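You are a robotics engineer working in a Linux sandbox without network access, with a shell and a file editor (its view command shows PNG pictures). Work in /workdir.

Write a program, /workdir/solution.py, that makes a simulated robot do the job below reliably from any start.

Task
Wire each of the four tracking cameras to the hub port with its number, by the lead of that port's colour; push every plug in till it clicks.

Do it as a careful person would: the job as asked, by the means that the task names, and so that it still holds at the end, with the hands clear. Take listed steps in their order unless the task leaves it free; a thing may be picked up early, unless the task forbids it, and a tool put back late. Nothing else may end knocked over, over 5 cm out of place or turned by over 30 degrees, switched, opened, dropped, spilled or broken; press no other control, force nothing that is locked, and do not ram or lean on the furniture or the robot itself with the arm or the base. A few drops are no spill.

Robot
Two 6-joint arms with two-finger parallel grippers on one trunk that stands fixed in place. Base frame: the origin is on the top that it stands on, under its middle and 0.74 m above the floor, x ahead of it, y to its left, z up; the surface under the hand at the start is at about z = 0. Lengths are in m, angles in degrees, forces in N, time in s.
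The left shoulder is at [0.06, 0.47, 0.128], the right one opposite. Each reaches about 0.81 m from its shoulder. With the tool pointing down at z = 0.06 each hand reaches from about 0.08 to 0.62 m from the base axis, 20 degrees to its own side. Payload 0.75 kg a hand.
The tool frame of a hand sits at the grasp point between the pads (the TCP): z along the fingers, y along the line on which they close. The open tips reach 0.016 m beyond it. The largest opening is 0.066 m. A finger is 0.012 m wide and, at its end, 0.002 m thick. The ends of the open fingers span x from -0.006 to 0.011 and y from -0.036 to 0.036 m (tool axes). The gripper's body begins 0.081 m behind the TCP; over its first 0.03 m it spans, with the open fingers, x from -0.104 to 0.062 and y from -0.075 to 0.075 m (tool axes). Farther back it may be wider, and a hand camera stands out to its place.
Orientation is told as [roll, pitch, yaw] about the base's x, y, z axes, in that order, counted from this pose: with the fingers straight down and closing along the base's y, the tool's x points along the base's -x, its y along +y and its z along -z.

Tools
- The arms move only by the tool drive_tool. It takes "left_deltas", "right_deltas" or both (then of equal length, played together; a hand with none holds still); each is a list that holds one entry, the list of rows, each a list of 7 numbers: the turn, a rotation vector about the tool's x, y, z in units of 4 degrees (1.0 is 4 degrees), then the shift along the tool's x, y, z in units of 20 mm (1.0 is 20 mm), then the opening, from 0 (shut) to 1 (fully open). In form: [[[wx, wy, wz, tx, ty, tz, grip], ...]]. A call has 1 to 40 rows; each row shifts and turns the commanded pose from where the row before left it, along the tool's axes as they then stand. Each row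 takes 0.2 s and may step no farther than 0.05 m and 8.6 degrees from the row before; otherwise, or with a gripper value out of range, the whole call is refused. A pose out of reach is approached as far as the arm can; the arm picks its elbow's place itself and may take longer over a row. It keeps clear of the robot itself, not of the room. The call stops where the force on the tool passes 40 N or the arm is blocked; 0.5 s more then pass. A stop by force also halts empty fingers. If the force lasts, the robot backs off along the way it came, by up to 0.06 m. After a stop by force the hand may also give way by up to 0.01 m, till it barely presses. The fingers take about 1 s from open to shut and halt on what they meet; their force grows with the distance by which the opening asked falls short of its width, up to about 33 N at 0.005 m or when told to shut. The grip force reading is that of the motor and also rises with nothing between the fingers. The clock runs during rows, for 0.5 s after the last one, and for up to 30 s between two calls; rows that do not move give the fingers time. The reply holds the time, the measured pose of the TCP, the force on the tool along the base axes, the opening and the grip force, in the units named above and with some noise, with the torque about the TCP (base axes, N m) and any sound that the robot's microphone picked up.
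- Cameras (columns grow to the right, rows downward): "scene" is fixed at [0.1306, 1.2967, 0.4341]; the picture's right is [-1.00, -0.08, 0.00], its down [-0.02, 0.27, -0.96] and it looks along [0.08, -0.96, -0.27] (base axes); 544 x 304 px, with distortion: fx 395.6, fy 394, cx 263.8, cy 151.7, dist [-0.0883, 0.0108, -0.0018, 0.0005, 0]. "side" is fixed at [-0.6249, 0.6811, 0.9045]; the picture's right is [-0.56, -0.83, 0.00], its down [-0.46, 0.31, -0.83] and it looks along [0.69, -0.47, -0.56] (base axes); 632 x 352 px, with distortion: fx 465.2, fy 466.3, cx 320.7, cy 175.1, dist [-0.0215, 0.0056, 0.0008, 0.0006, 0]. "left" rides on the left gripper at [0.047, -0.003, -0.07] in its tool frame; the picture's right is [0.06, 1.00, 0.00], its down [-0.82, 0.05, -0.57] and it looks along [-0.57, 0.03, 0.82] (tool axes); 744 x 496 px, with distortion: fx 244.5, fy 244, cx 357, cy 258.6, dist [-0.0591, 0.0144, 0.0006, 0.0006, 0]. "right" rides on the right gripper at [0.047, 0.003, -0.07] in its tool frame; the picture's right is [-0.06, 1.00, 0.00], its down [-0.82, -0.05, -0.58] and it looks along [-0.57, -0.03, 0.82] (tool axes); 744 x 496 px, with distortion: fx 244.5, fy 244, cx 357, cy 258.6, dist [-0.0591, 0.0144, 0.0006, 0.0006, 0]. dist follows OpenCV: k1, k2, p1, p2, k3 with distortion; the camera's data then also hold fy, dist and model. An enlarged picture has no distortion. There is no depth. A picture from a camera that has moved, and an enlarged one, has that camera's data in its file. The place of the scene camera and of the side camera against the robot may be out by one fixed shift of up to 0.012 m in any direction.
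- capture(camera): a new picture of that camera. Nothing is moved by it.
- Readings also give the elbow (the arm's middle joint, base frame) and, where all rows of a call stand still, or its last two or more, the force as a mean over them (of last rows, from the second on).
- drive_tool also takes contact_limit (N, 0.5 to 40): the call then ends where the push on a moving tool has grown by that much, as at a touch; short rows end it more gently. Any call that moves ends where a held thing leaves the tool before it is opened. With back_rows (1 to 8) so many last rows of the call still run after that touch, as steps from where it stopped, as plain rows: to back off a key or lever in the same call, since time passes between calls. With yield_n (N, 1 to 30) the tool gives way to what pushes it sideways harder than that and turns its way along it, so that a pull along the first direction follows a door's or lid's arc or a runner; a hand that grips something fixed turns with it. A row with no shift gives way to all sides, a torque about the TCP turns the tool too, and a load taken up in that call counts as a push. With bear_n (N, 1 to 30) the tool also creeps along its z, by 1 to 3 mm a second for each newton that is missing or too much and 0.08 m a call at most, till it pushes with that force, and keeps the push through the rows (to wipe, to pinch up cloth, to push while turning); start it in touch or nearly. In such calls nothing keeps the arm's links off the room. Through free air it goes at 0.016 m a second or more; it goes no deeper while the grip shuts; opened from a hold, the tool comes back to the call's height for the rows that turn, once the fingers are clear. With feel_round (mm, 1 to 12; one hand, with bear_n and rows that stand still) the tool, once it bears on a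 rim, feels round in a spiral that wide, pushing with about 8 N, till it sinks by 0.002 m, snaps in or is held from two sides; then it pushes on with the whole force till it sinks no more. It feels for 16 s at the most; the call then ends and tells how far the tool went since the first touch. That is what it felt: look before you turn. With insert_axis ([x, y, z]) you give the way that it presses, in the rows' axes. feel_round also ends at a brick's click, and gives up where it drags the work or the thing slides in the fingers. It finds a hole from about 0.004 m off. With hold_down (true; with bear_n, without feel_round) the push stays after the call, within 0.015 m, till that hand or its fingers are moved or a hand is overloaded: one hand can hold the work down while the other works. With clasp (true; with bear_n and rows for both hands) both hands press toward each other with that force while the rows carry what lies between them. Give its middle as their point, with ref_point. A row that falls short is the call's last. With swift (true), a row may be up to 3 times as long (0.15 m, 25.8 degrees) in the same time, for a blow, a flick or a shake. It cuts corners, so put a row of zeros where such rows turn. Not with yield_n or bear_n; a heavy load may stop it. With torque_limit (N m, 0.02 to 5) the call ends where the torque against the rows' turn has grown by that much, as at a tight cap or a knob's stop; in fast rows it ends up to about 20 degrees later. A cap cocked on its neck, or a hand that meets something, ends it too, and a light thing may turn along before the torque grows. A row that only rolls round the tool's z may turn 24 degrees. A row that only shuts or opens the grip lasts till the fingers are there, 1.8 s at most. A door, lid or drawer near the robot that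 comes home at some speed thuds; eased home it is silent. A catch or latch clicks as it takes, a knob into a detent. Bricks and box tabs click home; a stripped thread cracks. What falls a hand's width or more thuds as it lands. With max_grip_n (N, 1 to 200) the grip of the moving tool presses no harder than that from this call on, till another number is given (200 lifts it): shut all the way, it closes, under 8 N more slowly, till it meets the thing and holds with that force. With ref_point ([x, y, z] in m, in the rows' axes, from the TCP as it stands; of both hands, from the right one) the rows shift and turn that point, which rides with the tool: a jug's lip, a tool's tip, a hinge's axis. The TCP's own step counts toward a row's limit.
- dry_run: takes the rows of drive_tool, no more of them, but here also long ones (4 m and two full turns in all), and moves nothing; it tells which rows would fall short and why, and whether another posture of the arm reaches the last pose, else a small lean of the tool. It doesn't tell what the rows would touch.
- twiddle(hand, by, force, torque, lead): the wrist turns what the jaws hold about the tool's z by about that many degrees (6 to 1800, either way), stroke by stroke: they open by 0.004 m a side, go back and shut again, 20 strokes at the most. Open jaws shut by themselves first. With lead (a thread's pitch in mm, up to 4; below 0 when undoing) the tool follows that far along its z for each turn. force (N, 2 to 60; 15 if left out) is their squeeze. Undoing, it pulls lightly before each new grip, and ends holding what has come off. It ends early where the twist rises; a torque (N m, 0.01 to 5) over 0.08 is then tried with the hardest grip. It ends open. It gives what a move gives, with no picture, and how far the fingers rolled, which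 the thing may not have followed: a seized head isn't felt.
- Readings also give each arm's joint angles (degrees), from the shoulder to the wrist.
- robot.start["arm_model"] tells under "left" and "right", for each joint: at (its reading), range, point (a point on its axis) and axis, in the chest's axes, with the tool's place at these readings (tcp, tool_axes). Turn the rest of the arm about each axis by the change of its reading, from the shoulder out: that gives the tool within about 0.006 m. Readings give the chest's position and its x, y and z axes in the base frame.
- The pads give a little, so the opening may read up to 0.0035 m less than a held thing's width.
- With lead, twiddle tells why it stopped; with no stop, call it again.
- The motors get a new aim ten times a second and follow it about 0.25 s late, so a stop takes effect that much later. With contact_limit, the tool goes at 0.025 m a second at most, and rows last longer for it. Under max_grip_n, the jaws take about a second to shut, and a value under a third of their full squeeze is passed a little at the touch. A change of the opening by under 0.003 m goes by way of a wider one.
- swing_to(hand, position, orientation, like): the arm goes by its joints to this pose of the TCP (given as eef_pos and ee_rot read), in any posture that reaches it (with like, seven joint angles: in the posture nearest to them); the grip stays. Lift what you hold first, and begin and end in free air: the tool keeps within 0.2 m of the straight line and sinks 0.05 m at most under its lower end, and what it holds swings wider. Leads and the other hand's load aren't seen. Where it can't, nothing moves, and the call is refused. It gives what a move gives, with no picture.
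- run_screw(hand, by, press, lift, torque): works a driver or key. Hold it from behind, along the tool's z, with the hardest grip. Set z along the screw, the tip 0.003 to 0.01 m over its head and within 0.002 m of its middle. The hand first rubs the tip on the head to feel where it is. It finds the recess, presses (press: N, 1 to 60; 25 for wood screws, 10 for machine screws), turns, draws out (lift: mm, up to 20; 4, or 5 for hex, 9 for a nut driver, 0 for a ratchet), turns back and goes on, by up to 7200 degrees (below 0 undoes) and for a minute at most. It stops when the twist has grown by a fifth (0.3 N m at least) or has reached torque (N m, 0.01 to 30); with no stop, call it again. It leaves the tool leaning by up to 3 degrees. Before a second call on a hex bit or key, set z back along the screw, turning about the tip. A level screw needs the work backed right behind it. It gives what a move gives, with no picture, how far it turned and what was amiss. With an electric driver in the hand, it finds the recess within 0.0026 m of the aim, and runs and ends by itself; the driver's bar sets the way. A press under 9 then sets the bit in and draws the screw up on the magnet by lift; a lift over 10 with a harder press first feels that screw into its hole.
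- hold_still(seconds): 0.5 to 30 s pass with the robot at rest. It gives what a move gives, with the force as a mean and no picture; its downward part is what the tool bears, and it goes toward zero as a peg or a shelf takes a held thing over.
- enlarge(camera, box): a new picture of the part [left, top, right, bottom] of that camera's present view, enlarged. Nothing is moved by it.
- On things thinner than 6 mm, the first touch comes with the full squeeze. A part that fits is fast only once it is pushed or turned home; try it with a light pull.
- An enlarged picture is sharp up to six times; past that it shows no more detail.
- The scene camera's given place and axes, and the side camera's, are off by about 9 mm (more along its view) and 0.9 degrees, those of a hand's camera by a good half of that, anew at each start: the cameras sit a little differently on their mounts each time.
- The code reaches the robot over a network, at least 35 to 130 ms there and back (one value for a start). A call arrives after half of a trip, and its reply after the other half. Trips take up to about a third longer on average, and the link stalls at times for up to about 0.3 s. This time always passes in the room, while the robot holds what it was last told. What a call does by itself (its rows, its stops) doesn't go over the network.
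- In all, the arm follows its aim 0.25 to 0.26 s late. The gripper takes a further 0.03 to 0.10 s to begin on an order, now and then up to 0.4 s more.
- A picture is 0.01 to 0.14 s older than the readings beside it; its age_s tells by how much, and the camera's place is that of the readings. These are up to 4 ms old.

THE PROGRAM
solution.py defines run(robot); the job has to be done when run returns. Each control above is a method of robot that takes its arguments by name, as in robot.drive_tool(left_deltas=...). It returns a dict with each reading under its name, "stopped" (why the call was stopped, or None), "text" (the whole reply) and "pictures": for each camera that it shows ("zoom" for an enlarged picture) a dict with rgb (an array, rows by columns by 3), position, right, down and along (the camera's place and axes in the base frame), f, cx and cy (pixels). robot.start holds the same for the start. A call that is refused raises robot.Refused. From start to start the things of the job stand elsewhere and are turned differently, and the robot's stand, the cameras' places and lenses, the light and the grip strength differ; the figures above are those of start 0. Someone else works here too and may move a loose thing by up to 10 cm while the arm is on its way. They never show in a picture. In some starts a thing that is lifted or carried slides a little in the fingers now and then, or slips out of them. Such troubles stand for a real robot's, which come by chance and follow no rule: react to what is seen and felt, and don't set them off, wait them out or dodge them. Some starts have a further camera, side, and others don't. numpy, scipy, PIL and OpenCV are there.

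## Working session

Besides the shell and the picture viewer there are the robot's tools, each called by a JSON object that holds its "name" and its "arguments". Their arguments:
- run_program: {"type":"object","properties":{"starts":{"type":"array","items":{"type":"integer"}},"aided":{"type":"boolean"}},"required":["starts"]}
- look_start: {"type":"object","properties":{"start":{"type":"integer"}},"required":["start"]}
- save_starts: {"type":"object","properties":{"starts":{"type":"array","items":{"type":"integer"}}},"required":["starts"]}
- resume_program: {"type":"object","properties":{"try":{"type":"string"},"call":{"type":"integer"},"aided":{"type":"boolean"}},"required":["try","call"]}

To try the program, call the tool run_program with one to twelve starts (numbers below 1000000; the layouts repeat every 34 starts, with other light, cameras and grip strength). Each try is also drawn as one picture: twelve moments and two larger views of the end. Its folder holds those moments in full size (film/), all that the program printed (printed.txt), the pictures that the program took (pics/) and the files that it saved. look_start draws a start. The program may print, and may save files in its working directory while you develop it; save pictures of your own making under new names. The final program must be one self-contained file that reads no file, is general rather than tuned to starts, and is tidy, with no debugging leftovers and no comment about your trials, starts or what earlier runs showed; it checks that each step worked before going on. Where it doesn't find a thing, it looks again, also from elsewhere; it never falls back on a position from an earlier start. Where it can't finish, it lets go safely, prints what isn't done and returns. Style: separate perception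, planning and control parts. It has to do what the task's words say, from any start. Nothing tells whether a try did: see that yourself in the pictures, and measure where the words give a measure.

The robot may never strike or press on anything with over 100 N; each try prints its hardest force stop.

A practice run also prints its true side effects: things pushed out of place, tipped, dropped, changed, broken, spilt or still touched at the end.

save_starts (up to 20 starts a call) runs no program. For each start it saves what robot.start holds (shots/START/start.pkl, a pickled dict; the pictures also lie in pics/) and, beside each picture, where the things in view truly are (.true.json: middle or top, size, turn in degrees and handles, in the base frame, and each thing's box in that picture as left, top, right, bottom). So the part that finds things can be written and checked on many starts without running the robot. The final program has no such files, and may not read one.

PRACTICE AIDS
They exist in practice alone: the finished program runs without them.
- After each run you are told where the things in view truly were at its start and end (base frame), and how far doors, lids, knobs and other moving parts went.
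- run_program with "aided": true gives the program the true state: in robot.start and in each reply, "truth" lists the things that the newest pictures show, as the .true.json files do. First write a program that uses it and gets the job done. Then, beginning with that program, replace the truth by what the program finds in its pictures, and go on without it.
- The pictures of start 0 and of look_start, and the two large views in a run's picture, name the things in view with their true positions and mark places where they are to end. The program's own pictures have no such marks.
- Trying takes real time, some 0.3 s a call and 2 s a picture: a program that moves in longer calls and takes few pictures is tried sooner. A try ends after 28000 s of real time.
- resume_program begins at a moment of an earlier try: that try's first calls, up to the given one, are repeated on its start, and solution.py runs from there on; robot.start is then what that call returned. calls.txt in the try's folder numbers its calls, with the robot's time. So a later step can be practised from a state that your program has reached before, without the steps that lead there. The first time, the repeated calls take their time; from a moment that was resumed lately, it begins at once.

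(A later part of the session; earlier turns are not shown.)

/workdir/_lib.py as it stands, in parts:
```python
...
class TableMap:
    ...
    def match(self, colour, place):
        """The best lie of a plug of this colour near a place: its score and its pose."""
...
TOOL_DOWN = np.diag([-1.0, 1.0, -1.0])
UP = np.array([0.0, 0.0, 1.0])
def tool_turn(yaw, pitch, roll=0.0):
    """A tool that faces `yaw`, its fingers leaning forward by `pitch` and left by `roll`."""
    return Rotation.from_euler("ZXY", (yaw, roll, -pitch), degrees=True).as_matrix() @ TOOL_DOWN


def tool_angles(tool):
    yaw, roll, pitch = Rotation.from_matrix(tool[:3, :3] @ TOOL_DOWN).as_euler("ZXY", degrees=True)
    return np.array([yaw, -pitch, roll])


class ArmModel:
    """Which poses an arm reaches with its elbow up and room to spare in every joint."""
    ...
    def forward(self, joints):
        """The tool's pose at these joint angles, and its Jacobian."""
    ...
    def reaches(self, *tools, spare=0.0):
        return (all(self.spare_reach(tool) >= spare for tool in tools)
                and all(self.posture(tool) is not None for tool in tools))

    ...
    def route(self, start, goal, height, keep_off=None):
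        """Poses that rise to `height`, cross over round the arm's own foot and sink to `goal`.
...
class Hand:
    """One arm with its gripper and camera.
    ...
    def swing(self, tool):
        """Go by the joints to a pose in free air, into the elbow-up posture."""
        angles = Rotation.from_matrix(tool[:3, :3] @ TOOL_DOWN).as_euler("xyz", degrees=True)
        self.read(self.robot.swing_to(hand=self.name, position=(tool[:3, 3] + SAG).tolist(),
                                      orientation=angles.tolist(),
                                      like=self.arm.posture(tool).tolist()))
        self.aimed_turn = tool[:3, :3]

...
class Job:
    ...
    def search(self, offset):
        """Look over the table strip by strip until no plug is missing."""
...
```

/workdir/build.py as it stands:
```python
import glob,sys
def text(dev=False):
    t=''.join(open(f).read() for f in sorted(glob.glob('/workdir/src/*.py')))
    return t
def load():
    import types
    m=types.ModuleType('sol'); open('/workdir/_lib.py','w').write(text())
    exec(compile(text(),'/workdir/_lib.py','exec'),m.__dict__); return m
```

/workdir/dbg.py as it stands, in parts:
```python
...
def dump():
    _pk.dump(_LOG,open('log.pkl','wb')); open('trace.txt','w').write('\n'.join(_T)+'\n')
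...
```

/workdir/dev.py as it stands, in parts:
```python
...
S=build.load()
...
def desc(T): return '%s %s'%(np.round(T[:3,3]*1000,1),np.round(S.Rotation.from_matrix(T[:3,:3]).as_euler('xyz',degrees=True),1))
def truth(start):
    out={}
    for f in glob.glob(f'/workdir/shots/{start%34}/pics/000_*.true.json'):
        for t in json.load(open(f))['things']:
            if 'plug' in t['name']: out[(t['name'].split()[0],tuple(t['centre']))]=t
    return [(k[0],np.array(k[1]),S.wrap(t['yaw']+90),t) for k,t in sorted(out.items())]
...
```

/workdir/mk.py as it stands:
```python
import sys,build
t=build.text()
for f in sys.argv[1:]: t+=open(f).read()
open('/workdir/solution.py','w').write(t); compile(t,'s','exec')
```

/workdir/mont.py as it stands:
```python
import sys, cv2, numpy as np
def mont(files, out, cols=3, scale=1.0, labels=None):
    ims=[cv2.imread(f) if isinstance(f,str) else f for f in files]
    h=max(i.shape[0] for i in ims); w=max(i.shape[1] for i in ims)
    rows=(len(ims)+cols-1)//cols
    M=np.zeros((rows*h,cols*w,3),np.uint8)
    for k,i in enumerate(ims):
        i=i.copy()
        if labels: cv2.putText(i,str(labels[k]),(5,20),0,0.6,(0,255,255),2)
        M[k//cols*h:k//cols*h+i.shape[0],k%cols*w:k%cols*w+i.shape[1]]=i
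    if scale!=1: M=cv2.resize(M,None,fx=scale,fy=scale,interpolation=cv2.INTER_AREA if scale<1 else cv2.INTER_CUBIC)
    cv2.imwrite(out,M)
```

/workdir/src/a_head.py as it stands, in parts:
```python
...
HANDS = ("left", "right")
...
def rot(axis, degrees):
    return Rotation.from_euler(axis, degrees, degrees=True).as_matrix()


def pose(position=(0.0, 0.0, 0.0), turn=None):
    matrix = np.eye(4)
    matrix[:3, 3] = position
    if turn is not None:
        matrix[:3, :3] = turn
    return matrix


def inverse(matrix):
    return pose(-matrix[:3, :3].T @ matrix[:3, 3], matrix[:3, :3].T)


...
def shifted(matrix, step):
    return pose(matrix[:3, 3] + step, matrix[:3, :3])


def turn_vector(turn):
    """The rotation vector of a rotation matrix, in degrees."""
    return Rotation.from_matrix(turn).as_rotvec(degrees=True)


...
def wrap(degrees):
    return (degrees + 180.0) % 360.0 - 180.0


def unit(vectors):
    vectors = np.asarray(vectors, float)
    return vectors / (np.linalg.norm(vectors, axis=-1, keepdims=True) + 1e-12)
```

{"name": "resume_program", "arguments": {"try": "014_start0", "call": 279}}

```text
start 0: the program ran to its end; ended at 424 s after 3 calls; force stops 2, the hardest at 40 N; side effects: none; picture: runs/015_start0/film.png
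truly, at the start (base frame, m): blue lead middle [0.161, -0.041, 0.003]; blue plug middle [0.189, 0.279, 0.008], turned -3.0 degrees; blue plug middle [0.127, -0.361, 0.008], turned 174.0 degrees; red lead middle [0.22, 0.048, 0.003]; red plug middle [0.201, 0.369, 0.008], turned 14.0 degrees; red plug middle [0.228, -0.274, 0.008], turned -178.0 degrees; green lead middle [0.314, 0.147, 0.003]; green plug middle [0.339, 0.467, 0.008], turned -4.0 degrees; green plug middle [0.291, -0.175, 0.008], turned 176.0 degrees; yellow lead middle [0.328, -0.023, 0.003]; yellow plug middle [0.355, 0.298, 0.008], turned -5.0 degrees; yellow plug middle [0.299, -0.343, 0.008], turned 175.0 degrees
truly, at the end (base frame, m): blue lead middle [0.186, 0.048, 0.004]; blue plug middle [0.099, 0.345, 0.008], turned 7.0 degrees; blue plug middle [0.398, -0.151, 0.008], turned -99.0 degrees; red lead middle [0.256, 0.185, 0.015]; red plug middle [0.411, 0.285, 0.034], turned -90.0 degrees; red plug middle [0.411, 0.145, 0.034], turned -90.0 degrees; green lead middle [0.235, 0.258, 0.009]; green plug middle [0.411, 0.415, 0.034], turned -91.0 degrees; green plug middle [0.339, 0.066, 0.008], turned -99.0 degrees; yellow lead middle [0.269, -0.083, 0.012]; yellow plug middle [0.411, 0.095, 0.034], turned -90.0 degrees; yellow plug middle [0.411, -0.275, 0.034], turned -90.0 degrees
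-1.7, 4.6]
left_wrist_torque: [0.05, 0.16, 0.1]
left_opening: 0.0388
left_gripper_force: 0.1
left_joint angles: [26.4, -14.6, 0.0, 141.8, 22.8, 87.6, -154.3]
left_elbow: [0.0441, 0.4782, 0.4331]
right_eef_pos: [0.2507, -0.4144, 0.2338]
right_ee_rot: [1.9, -10.6, -0.6]
right_wrist_force: [1.8, 2.4, 0.8]
right_wrist_torque: [0.01, -0.04, -0.08]
right_opening: 0.0298
right_gripper_force: 0.1
right_joint angles: [17.8, -37.8, 0.0, 122.4, -1.5, 84.9, 18.1]
right_elbow: [-0.07, -0.5119, 0.4019]
left joints allow a turn about the tool's z of: [20.0, -330.0]
chest position: [-0.0001, 0.0002, 0.128]
chest axes: [[1.0, 0.0, 0.0], [0.0, 1.0, 0.0], [0.0, 0.0, 1.0]]
stops so far: 3, the hardest at 40 N
['stopped', 'text', 'time', 'left_eef_pos', 'left_ee_rot', 'left_wrist_force', 'left_wrist_torque', 'left_opening', 'left_gripper_force', 'left_joint angles', 'left_elbow', 'right_eef_pos', 'right_ee_rot', 'right_wrist_force', 'right_wrist_torque', 'right_opening', 'right_gripper_force', 'right_joint angles', 'right_elbow', "left joints allow a turn about the tool's z of", 'chest position', 'chest axes', 'stops so far', 'pictures', 'arm_model']
DRY {'stopped': None, 'text': "left hand would fall short: row 1 (row 1: the arm would meet the robot's body; short by 0.021 m and 0.0 degrees; no clear posture reaches the last pose from here)", 'left hand would fall short': "row 1 (row 1: the arm would meet the robot's body; short by 0.021 m and 0.0 degrees; no clear posture reaches the last pose from here)", 'pictures': {}}
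time: 423.3
left_eef_pos: [0.1254, 0.3509, 0.0907]
left_ee_rot: [2.0, -40.5, -172.8]
left_wrist_force: [1.4, 0.8, 4.0]
left_wrist_torque: [0.18, 0.1, 0.0]
left_opening: 0.0388
left_gripper_force: 0.1
left_joint angles: [26.4, -14.1, 0.0, 143.7, 22.9, 85.3, -154.9]
left_elbow: [0.0461, 0.477, 0.433]
left hand out of reach, approached as far as the arm can: row 1 (row 1: the arm would meet the robot's body; short by 0.022 m and 0.0 degrees)
right_eef_pos: [0.2506, -0.4144, 0.2338]
right_ee_rot: [1.9, -10.6, -0.6]
right_wrist_force: [2.5, 3.1, 0.6]
right_wrist_torque: [-0.01, -0.08, -0.07]
right_opening: 0.0298
right_gripper_force: 0.0
right_joint angles: [17.8, -37.8, 0.0, 122.4, -1.5, 84.9, 18.1]
right_elbow: [-0.0701, -0.5121, 0.401]
left joints allow a turn about the tool's z of: [20.0, 0.0]
chest position: [-0.0001, 0.0002, 0.128]
chest axes: [[1.0, 0.0, 0.0], [0.0, 1.0, 0.0], [0.0, 0.0, 1.0]]
stops so far: 3, the hardest at 40 N
DRY every row is in reach
```

```bash
cd /workdir && cat > x7.py <<'E'

def run(robot):
    import pickle
    hands={n:Hand(robot,n) for n in HANDS}
    for h in hands.values(): h.swing(pose((0.25,0.42*h.side,0.22),tool_turn(0,10)))
    rng=np.random.default_rng(int(abs(robot.start['left_eef_pos'][0])*1e4))
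    out=[]
    h=hands['left']; arm=h.arm
    while len(out)<700:
        if len(out)%5<4:
            r=rng.uniform(0.1,0.26); b=np.radians(rng.uniform(-135,50)); p=arm.shoulder[:2]+r*np.array([np.cos(b),np.sin(b)]); away=np.array([np.cos(b),np.sin(b),0])
        else:
            p=np.array([rng.uniform(-0.05,0.25),rng.uniform(-0.1,0.2)]); away=unit([p[0]+0.05,p[1],0])
        T=pose((*p,rng.choice([0.012,0.012,0.04,0.09])),tool_turn(rng.uniform(-180,180),rng.uniform(-25,45),rng.choice([0,0,15,-15])))
        A=shifted(T,0.13*away+0.06*UP)
        if not arm.reaches(T,A): continue
        way=arm.route(h.tool,A,0.2)
        way=way[:-1][::3]+[way[-2],A,T]
        rows=[];last=h.tool
        for new in way:
            d=inverse(last)@new
            rows.append([*(turn_vector(d[:3,:3])/4).tolist(),*(d[:3,3]/0.02).tolist(),0.45]); last=new
        try: t=robot.dry_run(left_deltas=[rows])['text']
        except robot.Refused as e: t='REFUSED '+str(e)
        out.append((T,A,len(rows),t))
    pickle.dump((out,arm.shoulder),open('dry.pkl','wb'))
E
python3 mk.py x7.py
```

```text
(no output)
```

{"name": "run_program", "arguments": {"starts": [0,3]}}

```text
start 0: the program ran to its end; ended at 100 s after 702 calls; force stops 0; side effects: none; picture: runs/016_start0/film.png
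truly, at the start (base frame, m): blue lead middle [0.161, -0.041, 0.003]; blue plug middle [0.189, 0.279, 0.008], turned -3.0 degrees; blue plug middle [0.127, -0.361, 0.008], turned 174.0 degrees; red lead middle [0.22, 0.048, 0.003]; red plug middle [0.201, 0.369, 0.008], turned 14.0 degrees; red plug middle [0.228, -0.274, 0.008], turned -178.0 degrees; green lead middle [0.314, 0.147, 0.003]; green plug middle [0.339, 0.467, 0.008], turned -4.0 degrees; green plug middle [0.291, -0.175, 0.008], turned 176.0 degrees; yellow lead middle [0.328, -0.023, 0.003]; yellow plug middle [0.355, 0.298, 0.008], turned -5.0 degrees; yellow plug middle [0.299, -0.343, 0.008], turned 175.0 degrees
truly, at the end (base frame, m): blue lead middle [0.161, -0.041, 0.003]; blue plug middle [0.189, 0.279, 0.008], turned -3.0 degrees; blue plug middle [0.127, -0.361, 0.008], turned 174.0 degrees; red lead middle [0.22, 0.048, 0.003]; red plug middle [0.201, 0.369, 0.008], turned 14.0 degrees; red plug middle [0.228, -0.274, 0.008], turned -178.0 degrees; green lead middle [0.314, 0.147, 0.003]; green plug middle [0.339, 0.467, 0.008], turned -4.0 degrees; green plug middle [0.291, -0.175, 0.008], turned 176.0 degrees; yellow lead middle [0.328, -0.023, 0.003]; yellow plug middle [0.355, 0.298, 0.008], turned -5.0 degrees; yellow plug middle [0.299, -0.343, 0.008], turned 175.0 degrees

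start 3: the program ran to its end; ended at 98 s after 702 calls; force stops 0; side effects: none; picture: runs/016_start3/film.png
truly, at the start (base frame, m): blue lead middle [0.05, 0.012, 0.003]; blue plug middle [0.0, 0.329, 0.008], turned 9.0 degrees; blue plug middle [0.099, -0.306, 0.008], turned -171.0 degrees; red lead middle [0.124, 0.011, 0.003]; red plug middle [0.107, 0.332, 0.008], turned 3.0 degrees; red plug middle [0.144, -0.309, 0.008], turned -177.0 degrees; green lead middle [0.271, 0.135, 0.003]; green plug middle [0.241, 0.454, 0.008], turned 6.0 degrees; green plug middle [0.304, -0.186, 0.008], turned -174.0 degrees; yellow lead middle [0.245, -0.066, 0.003]; yellow plug middle [0.22, 0.253, 0.008], turned 9.0 degrees; yellow plug middle [0.243, -0.387, 0.008], turned 179.0 degrees
truly, at the end (base frame, m): blue lead middle [0.05, 0.012, 0.003]; blue plug middle [0.0, 0.329, 0.008], turned 9.0 degrees; blue plug middle [0.099, -0.306, 0.008], turned -171.0 degrees; red lead middle [0.124, 0.011, 0.003]; red plug middle [0.107, 0.332, 0.008], turned 3.0 degrees; red plug middle [0.144, -0.309, 0.008], turned -177.0 degrees; green lead middle [0.271, 0.135, 0.003]; green plug middle [0.241, 0.454, 0.008], turned 6.0 degrees; green plug middle [0.304, -0.186, 0.008], turned -174.0 degrees; yellow lead middle [0.245, -0.066, 0.003]; yellow plug middle [0.22, 0.253, 0.008], turned 9.0 degrees; yellow plug middle [0.243, -0.387, 0.008], turned 179.0 degrees
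```

```bash
cd /workdir && cat > t11.py <<'E'
from dev import *
import re,collections
data=[]
for r in ('016_start0','016_start3'):
    o,sh=pickle.load(open(f'runs/{r}/dry.pkl','rb')); print(sh); data+=[(*x,sh) for x in o]
print(collections.Counter(re.sub(r'[0-9.]+','N',d[3])[:230] for d in data).most_common(14))
E
python3 t11.py; python3 - <<'E'
import sys; sys.path.insert(0,'/workdir')
from dev import *
for s in range(34):
    st=pickle.load(open(f'/workdir/shots/{s}/start.pkl','rb'))
    o=[]
    for c,p,yaw,t in truth(s):
        d=min(np.hypot(p[0]-0.06,abs(p[1])-0.47),9)
        if d<0.215: o.append('%s(%.3f,%.3f) h%d d%.3f'%(c[0],p[0],p[1],yaw,d))
    print(s,np.round(st['arm_model']['left']['point'][1],3),o)
E
```

```text
[0.0599 0.4702 0.128 ]
[0.06   0.47   0.1281]
[('every row is in reach', 914), ("left hand would fall short: row N (row N: the arm would meet the robot's body; short by N m and N degrees; no clear posture reaches the last pose from here)", 252), ("left hand would fall short: row N (row N: the arm would meet the robot's body; short by N m and N degrees; no clear posture reaches the last pose from here; it does with the tool turned by [N, N, N] degrees about the base axes)", 48), ("left hand would fall short: row N (row N: the arm would meet the robot's body; short by N m and N degrees; no clear posture reaches the last pose from here; it does with the tool turned by [N, N, -N] degrees about the base axes)", 47), ("left hand would fall short: row N (row N: the arm would meet the robot's body; short by N m and N degrees; no clear posture reaches the last pose from here; it does with the tool turned by [-N, N, N] degrees about the base axes)", 40), ("left hand would fall short: row N (row N: the arm would meet the robot's body; short by N m and N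 degrees; no clear posture reaches the last pose from here; it does with the tool turned by [-N, N, -N] degrees about the base axes)", 38), ("left hand would fall short: row N (row N: the arm would meet the robot's body; short by N m and N degrees; no clear posture reaches the last pose from here; it does with the tool turned by [N, -N, N] degrees about the base axes)", 17), ("left hand would fall short: row N (row N: the arm would meet the robot's body; short by N m and N degrees; no clear posture reaches the last pose from here; it does with the tool turned by [N, -N, -N] degrees about the base axes)", 10), ("left hand would fall short: row N (row N: the arm would meet the robot's body; short by N m and N degrees; no clear posture reaches the last pose from here; it does with the tool turned by [-N, -N, -N] degrees about the base axes)", 7), ("left hand would fall short: row N, N, N (row N: the arm would meet the robot's body; short by N m and N degrees; another posture of the arm reaches the last pose)", 6), ("left hand would fall short: row N (row N: the arm would meet the robot's body; short by N m and N degrees; no clear posture reaches the last pose from here; it does with the tool turned by [-N, -N, N] degrees about the base axes)", 6), ("left hand would fall short: row N (row N: the arm would meet the robot's body; short by N m and N degrees; another posture of the arm reaches the last pose)", 5), ('left hand would fall short: row N (row N: joint N at its end (N is at the shoulder); short by N m and N degrees; another posture of the arm reaches the last pose)', 3), ("left hand would fall short: row N, N (row N: the arm would meet the robot's body; short by N m and N degrees; another posture of the arm reaches the last pose)", 2)]
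0 [0.06 0.47 0.  ] ['b(0.127,-0.361) h-96 d0.128', 'r(0.201,0.369) h104 d0.173']
1 [0.06 0.47 0.  ] ['b(0.243,-0.477) h-79 d0.183', 'r(0.124,0.296) h93 d0.185', 'r(0.166,-0.340) h-87 d0.168']
2 [0.06 0.47 0.  ] []
3 [0.06 0.47 0.  ] ['b(0.000,0.329) h99 d0.153', 'b(0.099,-0.306) h-81 d0.169', 'g(0.241,0.454) h96 d0.182', 'r(0.107,0.332) h93 d0.146', 'r(0.144,-0.309) h-87 d0.182', 'y(0.243,-0.387) h-91 d0.201']
4 [0.06 0.47 0.  ] ['b(0.236,-0.372) h-86 d0.201']
5 [0.06 0.47 0.  ] ['b(0.273,-0.453) h-92 d0.214', 'r(0.197,-0.311) h-91 d0.210', 'r(0.203,0.332) h89 d0.199']
6 [0.06 0.47 0.  ] []
7 [0.06 0.47 0.  ] ['b(0.171,0.330) h90 d0.179', 'b(0.172,-0.313) h-90 d0.193']
8 [0.06 0.47 0.  ] ['b(0.207,0.412) h86 d0.158']
9 [0.06 0.47 0.  ] ['b(0.137,-0.284) h-92 d0.201', 'b(0.165,0.359) h88 d0.153', 'g(0.249,-0.375) h-94 d0.212', 'r(0.228,0.424) h103 d0.174']
10 [0.06 0.47 0.  ] ['b(0.104,0.316) h95 d0.160', 'b(0.161,-0.325) h-85 d0.177', 'r(0.250,-0.373) h-93 d0.213']
11 [0.06 0.47 0.  ] []
12 [0.06 0.47 0.  ] ['b(0.112,0.286) h93 d0.191', 'b(0.149,-0.356) h-87 d0.145']
13 [0.06 0.47 0.  ] ['b(0.234,-0.387) h-103 d0.193', 'r(0.190,-0.345) h-96 d0.180']
14 [0.06 0.47 0.  ] ['b(0.072,0.341) h100 d0.130', 'g(0.230,0.339) h94 d0.215', 'r(0.227,-0.367) h-83 d0.196']
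15 [0.06 0.47 0.  ] ['b(0.242,-0.368) h-97 d0.209']
16 [0.06 0.47 0.  ] ['b(0.187,0.387) h93 d0.152', 'r(0.259,0.460) h91 d0.199']
17 [0.06 0.47 0.  ] ['b(0.148,-0.355) h-96 d0.145', 'r(0.258,0.406) h98 d0.208']
18 [0.06 0.47 0.  ] ['r(0.270,0.491) h89 d0.211']
19 [0.06 0.47 0.  ] ['b(0.152,-0.361) h87 d0.143', 'r(0.177,0.397) h83 d0.138']
20 [0.06 0.47 0.  ] ['b(0.236,-0.398) h-87 d0.190']
21 [0.06 0.47 0.  ] []
22 [0.06 0.47 0.  ] ['b(0.212,-0.384) h-83 d0.175', 'g(0.218,0.408) h97 d0.170']
23 [0.06 0.47 0.  ] ['b(0.256,-0.432) h-101 d0.200', 'r(0.158,0.351) h95 d0.154']
24 [0.06 0.47 0.  ] ['b(0.174,-0.457) h-98 d0.115', 'r(0.181,0.393) h82 d0.143']
25 [0.06 0.47 0.  ] ['b(0.171,0.375) h95 d0.146', 'r(0.193,0.495) h99 d0.135']
26 [0.06 0.47 0.  ] ['b(0.078,-0.339) h-92 d0.132', 'b(0.104,0.304) h88 d0.172', 'r(0.230,0.498) h87 d0.172']
27 [0.06 0.47 0.  ] ['b(0.124,-0.280) h-90 d0.200', 'b(0.128,0.363) h90 d0.127', 'r(0.241,0.421) h90 d0.188']
28 [0.06 0.47 0.  ] ['b(0.228,-0.409) h-105 d0.179', 'r(0.260,0.484) h86 d0.200']
29 [0.06 0.47 0.  ] ['b(0.259,-0.445) h-89 d0.201']
30 [0.06 0.47 0.  ] ['b(0.124,-0.322) h-95 d0.161', 'b(0.183,0.319) h85 d0.195', 'r(0.232,0.368) h87 d0.200']
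31 [0.06 0.47 0.  ] ['b(0.267,-0.497) h-84 d0.209']
32 [0.06 0.47 0.  ] ['g(0.216,0.392) h98 d0.174', 'r(0.238,-0.431) h-86 d0.182']
33 [0.06 0.47 0.  ] ['b(0.195,-0.384) h-95 d0.160']
```

```bash
cd /workdir && cat >> t11.py <<'E'
ok=np.array([d[3].startswith('every') for d in data])
last=np.array([bool(re.match(r'left hand would fall short: row %d \('%d[2],d[3])) and 'body' in d[3] for d in data])
short=np.array([float(re.search(r'short by ([0-9.]+) m',d[3]).group(1)) if not o else 0 for d,o in zip(data,ok)])
T=np.array([d[0] for d in data]); sh=data[0][4]
rel=T[:,:3,3]-sh; r=np.hypot(rel[:,0],rel[:,1]); b=np.degrees(np.arctan2(rel[:,1],rel[:,0]))
ang=np.array([S.tool_angles(t) for t in T]); ry=S.wrap(ang[:,0]-b)
im=np.full((900,1300,3),255,np.uint8)
for i in range(len(T)):
    if not(ok[i] or last[i]): continue
    c=(0,160,0) if ok[i] else (0,0,255)
    if r[i]<0.27:
        k=0 if ang[i,1]<-2 else 1 if ang[i,1]<22 else 2
        cv2.circle(im,(int(20+(ry[i]+180)*2),int(k*300+290-(r[i]-0.1)*1700)),3 if T[i,2,3]<0.02 else 2,c,-1)
    else:
        cv2.circle(im,(int(1000-T[i,1,3]*1000),int(400-T[i,0,3]*1000)),3,c,-1)
cv2.circle(im,(1000,400),5,(0,0,0),2)
for k in range(3):
    for rr in (0.1,0.15,0.2,0.25): y=int(k*300+290-(rr-0.1)*1700); cv2.line(im,(20,y),(740,y),(200,200,200)); cv2.putText(im,str(rr),(742,y),0,0.4,(0,0,0))
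cv2.imwrite('v/a.png',im)
pickle.dump((T,ok,last,short,np.array([d[1] for d in data])),open('v/dry.pkl','wb'))
E
python3 t11.py >/dev/null
```

```text
(no output)
```

View /workdir/v/a.png

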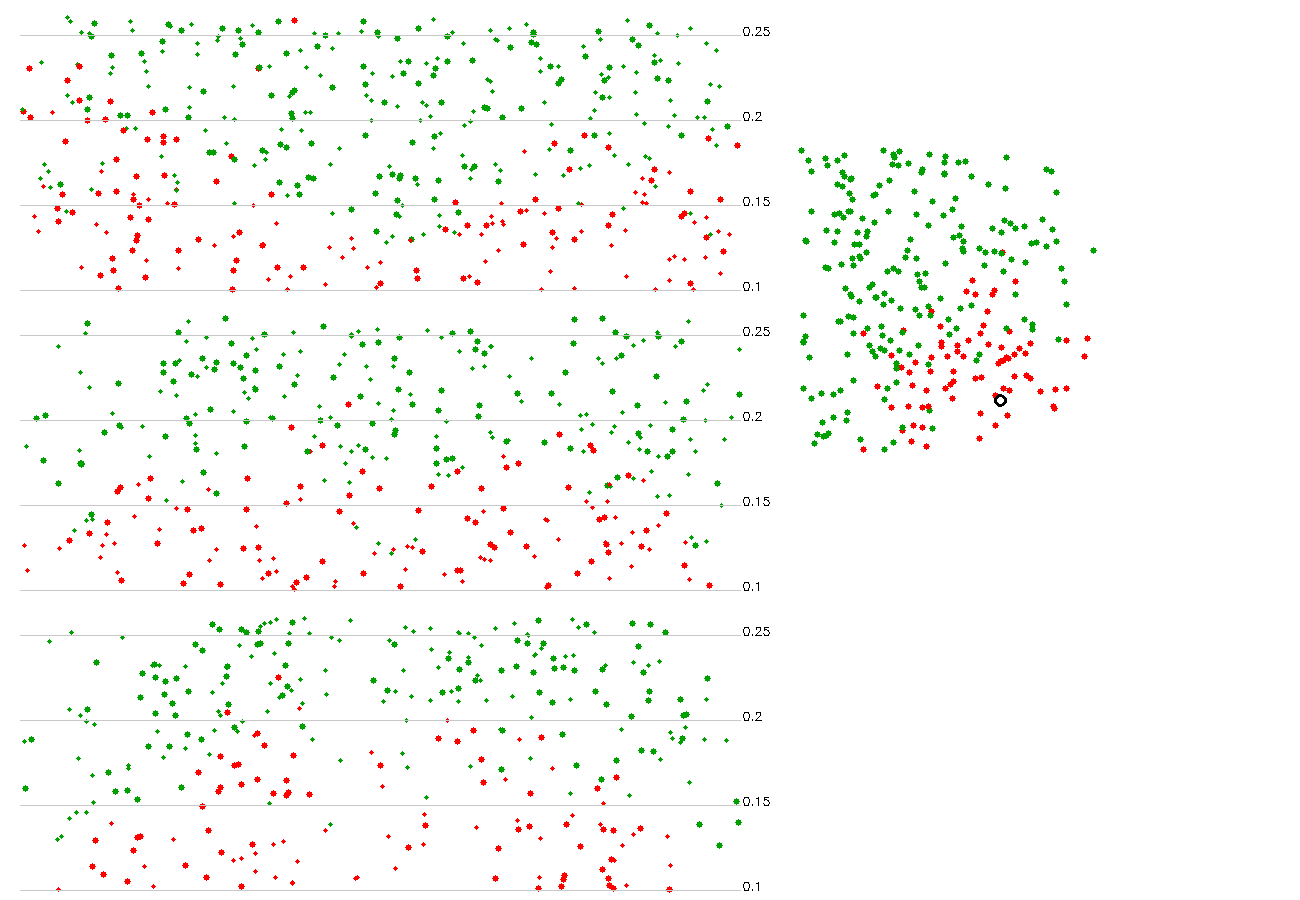

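```bash
cd /workdir && cat > t12.py <<'E'
from dev import *
from scipy.optimize import least_squares
T,ok,last,short,A=pickle.load(open('v/dry.pkl','rb'))
m=ok|last; T,ok,short,A=T[m],ok[m],short[m],A[m]
sh=np.array([0.06,0.47,0.128])
near=np.hypot(*(T[:,:2,3]-sh[:2]).T)<0.27
def spheres(p):
    s=[]
    for q in p.reshape(-1,4):
        s.append(q); 
        if True: s.append(q*[1,-1,1,1])
    return np.array(s)
def box(P,c,h): 
    d=np.abs(P-c)-h; return np.linalg.norm(np.maximum(d,0),axis=-1)+np.minimum(d.max(-1),0)
def cyl(P,c,r,top):
    a=np.linalg.norm(P[...,:2]-c,axis=-1)-r; b=P[...,2]-top
    return np.hypot(np.maximum(a,0),np.maximum(b,0))+np.minimum(np.maximum(a,b),0)
def clear(x,T):
    s=spheres(x[:24]); P=np.einsum('nij,kj->nki',T[:,:3,:3],s[:,:3])+T[:,None,:3,3]; o=x[24:]
    d=[box(P,np.array([sh[0]+o[0],sh[1],0]),np.array([o[1],o[2],o[3]])),cyl(P,sh[:2],o[4],o[5]),box(P,np.array([o[6],0,0]),np.array([o[7],o[8],o[9]])),cyl(P,np.array([o[10],0]),o[11],1.0)]
    return (np.min(d,axis=0)-s[:,3]).min(1)
x0=np.array([0,0.015,0.0,0.015, 0,0.03,-0.04,0.02, 0,0.055,-0.09,0.025, -0.08,0,-0.1,0.03, 0.045,0,-0.07,0.02, 0,0,-0.16,0.04,  0,0.1,0.1,0.02,0.06,0.16, 0,0.06,0.06,0.03,-0.02,0.02])
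def res(x):
    c=clear(x,T)
    r=np.where(ok,np.minimum(c-0.001,0),np.maximum(c+0.3*np.minimum(short,0.03),0))/0.003
    return np.r_[r,(x-x0)/0.03]
best=None
rng=np.random.default_rng(0)
for k in range(6):
    f=least_squares(res,x0+rng.normal(0,0.008,len(x0))*(k>0),loss='soft_l1',max_nfev=60,diff_step=None)
    if best is None or f.cost<best.cost: best=f
    c=clear(f.x,T); print(round(f.cost,1),((c>0)&~ok).sum(),((c<0)&ok).sum(),len(c))
x=best.x; print(x[:24].reshape(-1,4)); print(x[24:]); c=clear(x,T); print(np.sort(c[~ok])[-15:],np.sort(c[ok])[:15])
E
time python3 t12.py
```

```text
170.3 34 55 1380
96.5 18 36 1380
64.4 13 27 1380
154.5 26 48 1380
104.8 24 39 1380
92.3 18 38 1380
[[ 0.0044  0.0262  0.0028  0.031 ]
 [-0.0042  0.0365 -0.0494  0.05  ]
 [ 0.0004  0.0532 -0.0912  0.0217]
 [-0.0799  0.0167 -0.1367  0.0546]
 [ 0.0355  0.0285  0.0042  0.0009]
 [-0.001  -0.0352 -0.0903  0.0626]]
[-0.0321  0.1053  0.0727  0.0323  0.0888  0.0887 -0.0148  0.0344  0.038   0.0448 -0.0171 -0.0081]
[-0.     -0.      0.0001  0.0007  0.0008  0.0012  0.0016  0.0019  0.0027  0.0027  0.0031  0.0047  0.0056  0.0062  0.0308] [-0.0144 -0.0117 -0.009  -0.0085 -0.0056 -0.0054 -0.0045 -0.0044 -0.0042 -0.0042 -0.0036 -0.003  -0.0029 -0.0025 -0.0025]
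real	1m30.287s
user	1m48.930s
sys	0m6.124s
```

```bash
cd /workdir && cat > tr.sh <<'E'
#!/bin/bash
# tr.sh run from to
awk -v a=${2:-0} -v b=${3:-99999} '$1>=a && $1<=b' runs/$1/trace.txt | grep -v -e 'loose #' -e 'held #.*change' | sed 's/ sock \[.*held/ held/; s/^ *//; s/  */ /g; s/, /,/g; s/stops so far[^|]*| //' | cut -c1-${4:-170}
E
chmod +x tr.sh; ./tr.sh 014_start19 40 470 | grep -v -e 'sight True' -e 'sockets #'
```

```text
41 c27 lying #10 yellow [313.2,214.5,2.4] [1,3,94] 0.86
43 c29 lying #11 yellow [313.6,217.6,4.5] [4,4,94] 0.86
46 c32 closed in True [-1.3,-1.0,4.2]
48 c33 shut 0.027
58 c41 set down [212.3,99.3,26.9] [-180,28,-175]
58 c41 TASK green socket y 358 plug [291.5,462.1,7.5] [0,0,98] gap 66 tries 0
62 c44 TASK green socket y 358 plug [291.5,462.1,7.5] [0,0,98] gap 66 tries 0
62 c44 take left grasp(0,25,-17) clear 22
67 c46 lying #15 green [295.7,480.4,-2.9] [0,3,96] 0.85
69 c48 lying #16 green [295.6,483.1,0.0] [0,3,97] 0.84
72 c51 ! left stopped in row 3 (left hand): LIMIT
72 c51 closed in True [-0.5,0.4,1.6]
74 c52 shut 0.0181
86 c63 lined True [-5.3,0.6,-0.1]
89 c64 ! left heard: snap | stopped in row 12 (left hand): LIMIT
89 c64 push 19 [14.7,0.9,-3.4] True [-0.3,-2.0,3.4]
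89 c64 home True [14.7,0.9,-3.4]
92 c67 sits #20 green True
92 c67 TASK yellow socket y -333 plug [273.7,-413.3,7.5] [0,0,-90] gap 85 tries 0
97 c71 TASK yellow socket y -333 plug [273.7,-413.3,7.5] [0,0,-90] gap 85 tries 0
97 c71 take right grasp(0,25,0) clear 25
102 c73 lying #23 yellow [256.3,-514.1,0.0] [-2,-1,-117] 0.82
102 c73 TASK yellow socket y -333 plug [256.3,-514.1,0.0] [-2,-1,-117] gap 102 tries 1
102 c73 take right grasp(0,25,0) clear 37
105 c75 lying #24 yellow [255.0,-505.7,0.9] [-2,0,-116] 0.82
106 c77 lying #25 yellow [257.2,-507.2,3.4] [-3,1,-117] 0.85
110 c80 ! right stopped in row 3 (right hand): LIMIT
110 c80 closed in True [-0.1,0.6,2.6]
111 c81 shut 0.016
125 c91 lined True [-5.8,-0.0,0.5]
129 c92 ! right heard: snap | stopped in row 12 (right hand): LIMIT
129 c92 push 19 [13.3,0.0,-1.5] True [3.5,2.2,1.8]
129 c92 home True [13.3,0.0,-1.5]
131 c95 sits #29 yellow True
131 c95 TASK yellow socket y 43 plug [220.0,100.0,4.5] [0,0,95] gap 138 tries 1
138 c99 TASK yellow socket y 43 plug [220.0,100.0,4.5] [0,0,95] gap 138 tries 1
138 c99 take left grasp(0,25,0) clear 47
143 c101 lying #32 yellow [196.2,113.4,3.5] [4,1,142] 0.84
143 c101 crowded
143 c101 TASK yellow socket y 43 plug [196.2,113.4,3.5] [4,1,142] gap 162 tries 2
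152 c105 TASK yellow socket y 43 plug [196.2,113.4,3.5] [4,1,142] gap 162 tries 2
152 c105 take right grasp(0,25,0) clear 41
159 c107 lying #35 yellow [203.1,120.1,8.1] [-2,-2,144] 0.88
159 c107 crowded
160 c109 lying #36 yellow [205.7,119.2,8.9] [0,-2,144] 0.82
160 c109 crowded
164 c112 ! right stopped in row 4 (right hand): LIMIT
164 c112 closed in True [3.6,-1.6,-0.3]
165 c113 shut 0.016
182 c125 lined True [-4.0,0.0,-0.7]
185 c126 ! right stopped in row 11 (right hand): LIMIT
185 c126 push 19 [7.8,0.7,-0.6] False [5.2,15.7,4.5]
187 c127 ! right stopped in row 6 (right hand): LIMIT
187 c127 push 26 [7.9,0.6,-0.6] False [6.6,15.7,4.4]
187 c127 home False [7.9,0.6,-0.6]
195 c135 lined True [-8.9,0.5,-0.1]
198 c136 ! right stopped in row 12 (right hand): LIMIT
198 c136 push 19 [1.6,1.8,-0.8] False [-1.9,-6.0,-1.0]
206 c137 ! right the right tool went since the first touch: [0.0019,0.0099,0.0077]
206 c137 home False [2.9,15.0,7.6]
208 c138 ! move short right [345.1,30.7,56.3] [-177,15,-176] wanted [301.5,52.4,59.9] [-177,12,-174]
208 c139 held NOT FOUND #43
208 c139 sight False off [2.6,-8.9,5.3] held [-0.7,-0.0,20.0] [180,-19,180]
208 c139 lined False [2.6,-8.9,5.3]
218 c146 set down [233.9,39.2,21.2] [-180,25,-180]
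218 c146 TASK blue socket y -69 plug [192.3,244.4,7.5] [0,0,106] gap 166 tries 0
228 c150 TASK blue socket y -69 plug [192.3,244.4,7.5] [0,0,106] gap 166 tries 0
228 c150 take left grasp(0,25,9) clear 51
233 c152 lying #47 blue [205.8,247.6,3.7] [0,4,101] 0.91
233 c152 crowded
235 c154 lying #48 blue [206.8,249.9,4.5] [1,4,101] 0.9
235 c154 crowded
238 c157 ! left stopped in row 3 (left hand): LIMIT
238 c157 closed in True [0.9,0.2,3.8]
240 c158 shut 0.0163
253 c167 lined True [-9.0,0.1,0.3]
257 c168 push 19 [2.2,-8.3,-2.2] False [-15.5,23.8,-0.7]
257 c168 home False [2.2,-8.3,-2.2]
259 c169 ! move short left [319.8,-59.8,44.5] [178,24,179] wanted [293.7,-66.8,55.2] [179,23,177]
266 c176 lined True [-8.4,-0.5,0.7]
270 c177 push 19 [8.4,-1.0,-1.6] False [-18.9,30.3,3.6]
271 c178 ! left stopped in row 5 (left hand): the force on the tool passed its limit at 40 N (the readings are from after the stop); the commanded pose is now the measure
271 c178 push 26 [9.4,-1.6,-1.8] False [6.4,-18.0,4.6]
271 c178 home False [9.4,-1.6,-1.8]
280 c186 lined True [-10.0,-0.7,-0.3]
283 c187 push 19 [8.6,-1.3,-1.3] False [-18.2,30.1,4.6]
284 c188 ! left stopped in row 5 (left hand): the force on the tool passed its limit at 40 N (the readings are from after the stop); the commanded pose is now the measure
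284 c188 push 26 [9.7,-1.8,-1.7] False [6.7,-17.5,4.7]
284 c188 home False [9.7,-1.8,-1.7]
295 c196 set down [227.4,-59.4,16.8] [-180,25,-180]
295 c196 TASK blue socket y -69 plug [232.2,-59.4,4.5] [0,0,0] gap 126 tries 1
295 c196 take left grasp(0,25,0) clear 60
297 c198 lying #59 blue [235.8,-59.7,4.8] [0,1,-4] 0.89
298 c200 lying #60 blue [240.0,-58.3,2.0] [-1,0,-4] 0.74
303 c203 ! left stopped in row 3 (left hand): LIMIT
303 c203 closed in True [-1.3,-0.0,6.8]
304 c204 shut 0.016
317 c216 lined True [-3.4,-1.4,0.1]
318 c217 ! left stopped in row 4 (left hand): LIMIT
318 c217 push 19 [1.9,0.9,0.0] False [4.3,-11.4,0.6]
318 c217 home False [1.9,0.9,0.0]
329 c225 lined True [-7.5,0.1,-0.3]
332 c226 push 19 [8.4,-1.0,-1.8] False [-15.9,25.6,3.9]
333 c227 ! left stopped in row 4 (left hand): the force on the tool passed its limit at 40 N (the readings are from after the stop); the commanded pose is now the measure
333 c227 push 26 [9.4,-1.3,-2.3] False [6.8,-15.0,2.5]
333 c227 home False [9.4,-1.3,-2.3]
343 c235 lined True [-9.2,-0.7,0.3]
346 c236 push 19 [8.8,-0.8,-2.1] False [-20.0,33.1,2.8]
347 c237 ! left stopped in row 4 (left hand): the force on the tool passed its limit at 40 N (the readings are from after the stop); the commanded pose is now the measure
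347 c237 push 26 [9.5,-1.4,-2.2] False [6.7,-17.2,3.5]
347 c237 home False [9.5,-1.4,-2.2]
358 c245 set down [227.4,-59.4,14.3] [-180,25,-180]
358 c245 TASK blue socket y -69 plug [232.2,-59.4,2.0] [0,0,0] gap 126 tries 2
358 c245 take left grasp(0,25,0) clear 60
359 c247 lying #71 blue [229.9,-60.2,5.1] [-2,2,1] 0.9
361 c249 lying #72 blue [232.9,-58.3,2.5] [-2,1,1] 0.76
365 c252 ! left stopped in row 2 (left hand): LIMIT
365 c252 closed in True [-2.0,0.7,6.0]
366 c253 shut 0.016
369 c256 lined False [-48.3,-3.2,14.9]
378 c263 set down [227.4,-59.4,14.8] [-180,25,-180]
378 c263 TASK red socket y 91 plug [169.2,-245.8,7.5] [0,0,-95] gap 189 tries 0
381 c266 TASK red socket y 91 plug [169.2,-245.8,7.5] [0,0,-95] gap 189 tries 0
381 c266 take left grasp(0,42,9) clear 97
386 c268 lying #77 red [184.7,-261.7,12.7] [-2,-4,-86] 0.75
386 c268 TASK red socket y 91 plug [184.7,-261.7,12.7] [-2,-4,-86] gap 174 tries 1
397 c272 TASK red socket y 91 plug [184.7,-261.7,12.7] [-2,-4,-86] gap 174 tries 1
397 c272 shift ('right','grasp(0,25,0)','[180.0,-140.0,12.7] [0,0,-86]')
397 c272 take right grasp(0,25,0) clear 79
402 c274 lying #80 red [177.8,-251.4,5.4] [0,-1,-84] 0.82
403 c276 lying #81 red [180.5,-253.5,4.4] [-3,-1,-84] 0.9
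407 c279 ! right stopped in row 3 (right hand): LIMIT
407 c279 closed in True [-1.2,1.1,2.1]
408 c280 shut 0.016
418 c288 set down [179.6,-135.2,16.7] [-180,25,94]
418 c288 TASK red socket y 91 plug [180.0,-140.0,4.4] [0,0,-86] gap 178 tries 2
423 c289 take left grasp(0,25,0) clear 80
427 c291 lying #83 red [175.0,-150.0,14.5] [-2,-2,-64] 0.81
429 c293 lying #84 red [177.1,-147.0,12.3] [-3,-2,-65] 0.84
433 c297 closed in True [0.9,-1.3,2.8]
434 c298 shut 0.016
447 c308 lined True [-5.7,-0.8,-0.3]
450 c309 push 19 [5.8,-6.9,-3.2] False [-16.2,12.8,2.1]
453 c310 push 26 [5.8,-15.7,-8.6] False [-25.9,18.0,1.9]
453 c310 home False [5.8,-15.7,-8.6]
455 c311 ! move short left [340.6,94.1,36.2] [-180,19,-178] wanted [297.8,78.6,33.9] [-180,17,179]
455 c312 held NOT FOUND #88
455 c312 sight False off [2.0,0.5,-5.1] held [4.6,0.4,11.9] [178,-24,-179]
455 c312 lined False [2.0,0.5,-5.1]
465 c319 set down [199.8,93.6,24.6] [-180,25,-180]
465 c319 TASK red socket y 227 plug [162.4,377.9,7.5] [0,0,83] gap 195 tries 0
468 c322 TASK red socket y 227 plug [162.4,377.9,7.5] [0,0,83] gap 195 tries 0
468 c322 take left grasp(0,31,9) clear 14
```

```bash
cd /workdir && cat > x8.py <<'E'

def run(robot):
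    import pickle
    out=[robot.start]
    out[0]={k:v for k,v in robot.start.items() if k!='pictures'}
    rng=np.random.default_rng(1)
    cmd=[]
    def go(row):
        r=robot.drive_tool(left_deltas=[[[*map(float,row),0],[0]*7,[0]*7]]); out.append({k:v for k,v in r.items() if k!='pictures'}); cmd.append(row)
        print(np.round(row,2),r['left_wrist_force'],r['left_wrist_torque'],r['left_eef_pos'],r['stopped'],r.get('heard'))
    print(robot.start['left_wrist_force'],robot.start['left_eef_pos'])
    T=rot('xyz',robot.start['left_ee_rot'])@TOOL_DOWN
    go(np.r_[0,0,0,T.T@[-0.006,0,0]/0.02])
    for k in range(16):
        d=np.r_[rng.normal(0,0.35,3),rng.normal(0,0.12,3)]
        go(d); go(-d)
    pickle.dump((out,cmd),open('stiff.pkl','wb'))
E
python3 mk.py x8.py
```

```text
(no output)
```

{"name": "resume_program", "arguments": {"try": "014_start19", "call": 177}}

```text
start 19: the program ran to its end; ended at 310 s after 33 calls; force stops 0; side effects: tracker blue lead a is still touched; picture: runs/017_start19/film.png
truly, at the start (base frame, m): blue lead middle [0.182, -0.049, 0.011]; blue plug middle [0.198, 0.265, 0.009], turned -77.0 degrees; blue plug middle [0.152, -0.361, 0.009], turned -3.0 degrees; red lead middle [0.182, 0.079, 0.003]; red plug middle [0.177, 0.397, 0.008], turned -7.0 degrees; red plug middle [0.184, -0.24, 0.008], turned 174.0 degrees; green lead middle [0.334, 0.17, 0.003]; green plug middle [0.303, 0.487, 0.008], turned 6.0 degrees; green plug middle [0.351, -0.149, 0.008], turned -177.0 degrees; yellow lead middle [0.307, -0.098, 0.004]; yellow plug middle [0.321, 0.223, 0.008], turned 3.0 degrees; yellow plug middle [0.28, -0.417, 0.008], turned 175.0 degrees
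truly, at the end (base frame, m): blue lead middle [0.145, -0.2, 0.012]; blue plug middle [0.359, -0.055, 0.034], turned 89.0 degrees; blue plug middle [0.173, -0.457, 0.008], turned 33.0 degrees; red lead middle [0.167, 0.076, 0.003]; red plug middle [0.177, 0.397, 0.008], turned -6.0 degrees; red plug middle [0.186, -0.244, 0.008], turned -175.0 degrees; green lead middle [0.288, 0.15, 0.007]; green plug middle [0.361, 0.365, 0.034], turned -90.0 degrees; green plug middle [0.355, -0.151, 0.008], turned 177.0 degrees; yellow lead middle [0.14, -0.231, 0.009]; yellow plug middle [0.187, -0.009, 0.008], turned -54.0 degrees; yellow plug middle [0.361, -0.325, 0.034], turned -90.0 degrees
 0.39] [0.3463, -0.06, 0.0546] None None
[ 0.74 -0.39 -0.13  0.25  0.08  0.08] [-0.1, -10.0, 9.1] [0.51, -0.03, 0.29] [0.3457, -0.0583, 0.0537] None None
[-0.74  0.39  0.13 -0.25 -0.08 -0.08] [-11.9, 23.8, 0.5] [-0.1, -0.14, 0.16] [0.3462, -0.0597, 0.0546] None None
[-0.18 -0.58  0.06  0.01 -0.15 -0.08] [-12.3, 26.2, 0.5] [-0.14, 0.16, 0.01] [0.3462, -0.06, 0.0534] None None
[ 0.18  0.58 -0.06 -0.01  0.15  0.08] [1.0, -12.9, 7.5] [0.45, -0.1, 0.46] [0.3467, -0.06, 0.0542] None None
[-0.03 -0.33 -0.03  0.01  0.   -0.06] [0.8, -12.8, 7.3] [0.41, 0.08, 0.28] [0.3466, -0.0598, 0.0537] None None
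[ 0.03  0.33  0.03 -0.01 -0.    0.06] [-6.1, 8.5, 2.4] [0.02, -0.21, 0.09] [0.3469, -0.0596, 0.0542] None None
[ 0.21  0.31  0.11 -0.1   0.09 -0.06] [-4.8, 1.8, 4.0] [0.05, -0.26, 0.23] [0.3477, -0.059, 0.0551] None None
[-0.21 -0.31 -0.11  0.1  -0.09  0.06] [-2.4, 1.4, 3.9] [0.21, 0.25, 0.14] [0.3475, -0.0593, 0.0548] None None
[ 0.31 -0.38  0.32 -0.   -0.15 -0.04] [0.3, -10.8, 6.9] [0.52, 0.13, 0.36] [0.3474, -0.0591, 0.0538] None None
[-0.31  0.38 -0.32  0.    0.15  0.04] [-10.0, 21.4, -1.0] [-0.04, -0.13, -0.08] [0.3477, -0.0593, 0.0542] None None
[ 0.02  0.1  -0.34 -0.13  0.02 -0.06] [-10.9, 21.7, -1.9] [-0.06, -0.1, -0.15] [0.348, -0.0596, 0.0547] None None
[-0.02 -0.1   0.34  0.13 -0.02  0.06] [-11.0, 20.1, -0.7] [-0.19, 0.1, 0.12] [0.3479, -0.0597, 0.0544] None None
[ 0.08  0.27 -0.58  0.03  0.15 -0.04] [4.4, -16.9, 4.9] [0.26, 0.04, 0.04] [0.3481, -0.06, 0.0547] None None
[-0.08 -0.27  0.58 -0.03 -0.15  0.04] [-11.1, 21.5, 0.9] [-0.22, 0.13, 0.16] [0.348, -0.0596, 0.0545] None None
[-0.28  0.26  0.09  0.11 -0.04 -0.18] [-8.4, 20.7, -4.2] [-0.2, -0.11, 0.03] [0.3483, -0.06, 0.0547] None None
[ 0.28 -0.26 -0.09 -0.11  0.04  0.18] [1.8, -14.0, 7.9] [0.37, 0.07, 0.28] [0.3481, -0.0596, 0.0544] None None
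[-0.04 -0.16  0.27  0.02 -0.2  -0.14] [-11.9, 26.1, -1.0] [-0.19, 0.13, 0.2] [0.3481, -0.0596, 0.0543] None None
[ 0.04  0.16 -0.27 -0.02  0.2   0.14] [-5.3, 6.0, 2.8] [0.17, -0.19, 0.15] [0.3481, -0.0596, 0.0543] None None
[ 0.31  0.24 -0.22 -0.    0.05  0.06] [0.3, -10.9, 7.7] [0.52, -0.11, 0.22] [0.3485, -0.0593, 0.0549] None None
[-0.31 -0.24  0.22  0.   -0.05 -0.06] [-10.2, 21.8, -0.4] [-0.23, 0.1, 0.13] [0.3483, -0.0593, 0.0545] None None
[ 0.31  0.09 -0.03 -0.03  0.13 -0.27] [4.8, -18.6, 2.2] [0.25, -0.14, 0.19] [0.3485, -0.0589, 0.0545] None None
[-0.31 -0.09  0.03  0.03 -0.13  0.27] [-9.2, 19.8, -0.9] [-0.22, 0.13, 0.13] [0.3484, -0.0592, 0.0543] None None
```

```bash
cd /workdir && grep -n -e 'TASK blue socket y -69' -e 'home' -e 'sits' -e snap runs/014_start19/trace.txt | cut -c1-130 | sed -n '18,60p'; cat > t13.py <<'E'
from dev import *
out,cmd=pickle.load(open('runs/017_start19/stiff.pkl','rb'))
arm=S.ArmModel(out[0],'left')
Q=np.array([o['left_joint angles'] for o in out]); W=np.array([o['left_wrist_force']+o['left_wrist_torque'] for o in out])
T,J=arm.forward(Q[1]); print(Q[1],desc(T)); R=T[:3,:3]
tau=np.array([-arm.forward(q)[1].T@w for q,w in zip(Q,W)])
c=np.array(cmd); dx=np.c_[c[:,3:]*0.02@R.T,np.radians(c[:,:3]*4)@R.T]
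dq=np.linalg.solve(J,dx.T).T-np.radians(np.diff(Q[:,arm.JOINTS],axis=0))
dt=np.diff(tau,axis=0)
for j in range(6):
    print(j,'kp',round(dq[1:,j]@dt[1:,j]/(dq[1:,j]@dq[1:,j]),1),'corr',round(np.corrcoef(dq[1:,j],dt[1:,j])[0,1],2),'tau range',tau[1:,j].min().round(2),tau[1:,j].max().round(2))
print(np.round(tau[:12],2)); print(np.round(np.degrees(dq[:11]),2))
E
python3 t13.py
```

```text
201:  358 c245 TASK blue socket y -69 plug [232.2, -59.4, 2.0] [0, 0, 0] gap 126 tries 2
249:  453 c310   home False [5.8, -15.7, -8.6]
303:  547 c361 TASK blue socket y -69 plug [252.7, 49.8, 7.5] [0, 0, 6] gap 105 tries 3
321:  575 c383   home False [7.8, -0.3, -1.1]
330:  594 c396     ! left the left tool went since the first touch: [0.0089, -0.0002, -0.0002] | heard: snap | stops so far: 5, th
331:  594 c396   home True [12.9, -1.1, -2.8]
332:  596 c399   sits #111 blue True
415:  737 c481   home True [15.4, -0.8, -2.8]
416:  740 c484   sits #137 yellow True
[ 68.9  50.9   0.   45.4 -22.9  75.9  71. ] [345.7 -60.2  55.2] [179.   23.9 177.8]
0 kp 257.2 corr 0.51 tau range -3.34 1.55
1 kp -285.0 corr -0.72 tau range -3.93 5.77
2 kp 247.2 corr 0.78 tau range -6.39 5.2
3 kp 40.1 corr 0.63 tau range -0.98 0.35
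4 kp -195.6 corr -0.68 tau range -5.59 3.61
5 kp 14.4 corr 0.86 tau range -0.3 0.12
[[-0.59 -1.03 -6.57 -1.04 -6.69 -0.33]
 [-3.11  5.77  4.66  0.03  1.62 -0.09]
 [-3.19  3.63  1.82 -0.42 -0.27 -0.3 ]
 [-2.31  3.59  2.34 -0.29  0.35 -0.06]
 [-0.29 -0.89 -4.87 -0.71 -4.8  -0.2 ]
 [-2.96  5.71  4.95  0.12  2.04 -0.04]
 [-0.8   1.   -0.62 -0.43 -1.26  0.04]
 [-3.25  4.21  3.43 -0.22  1.18 -0.13]
 [-2.68  3.43  2.88 -0.31  1.14 -0.02]
 [-3.34  5.49  4.75  0.14  1.88 -0.13]
 [ 0.46 -2.75 -5.57 -0.98 -4.79  0.09]
 [-3.2   5.23  4.78  0.2   2.07 -0.15]]
[[ 0.56 -0.71  1.27  0.07 -0.18  0.69]
 [-0.4   0.06 -0.12  0.39  0.07 -0.45]
 [ 0.6   0.34 -0.58 -0.69  0.53  0.35]
 [-0.13  0.81 -1.45  0.55  1.29 -0.64]
 [ 0.13 -1.11  2.05 -0.55 -1.69  1.04]
 [ 0.25  0.78 -1.52 -0.35  1.63  0.19]
 [-0.35 -0.78  1.42  0.65 -1.63 -0.89]
 [-0.21  0.35 -0.3  -0.33  0.87  0.31]
 [ 0.11  0.05 -0.7   0.53  0.03 -0.11]
 [ 0.17 -0.03 -0.09 -0.89  0.54  0.58]
 [-0.17 -0.27  0.69  1.19 -1.04 -1.08]]
```

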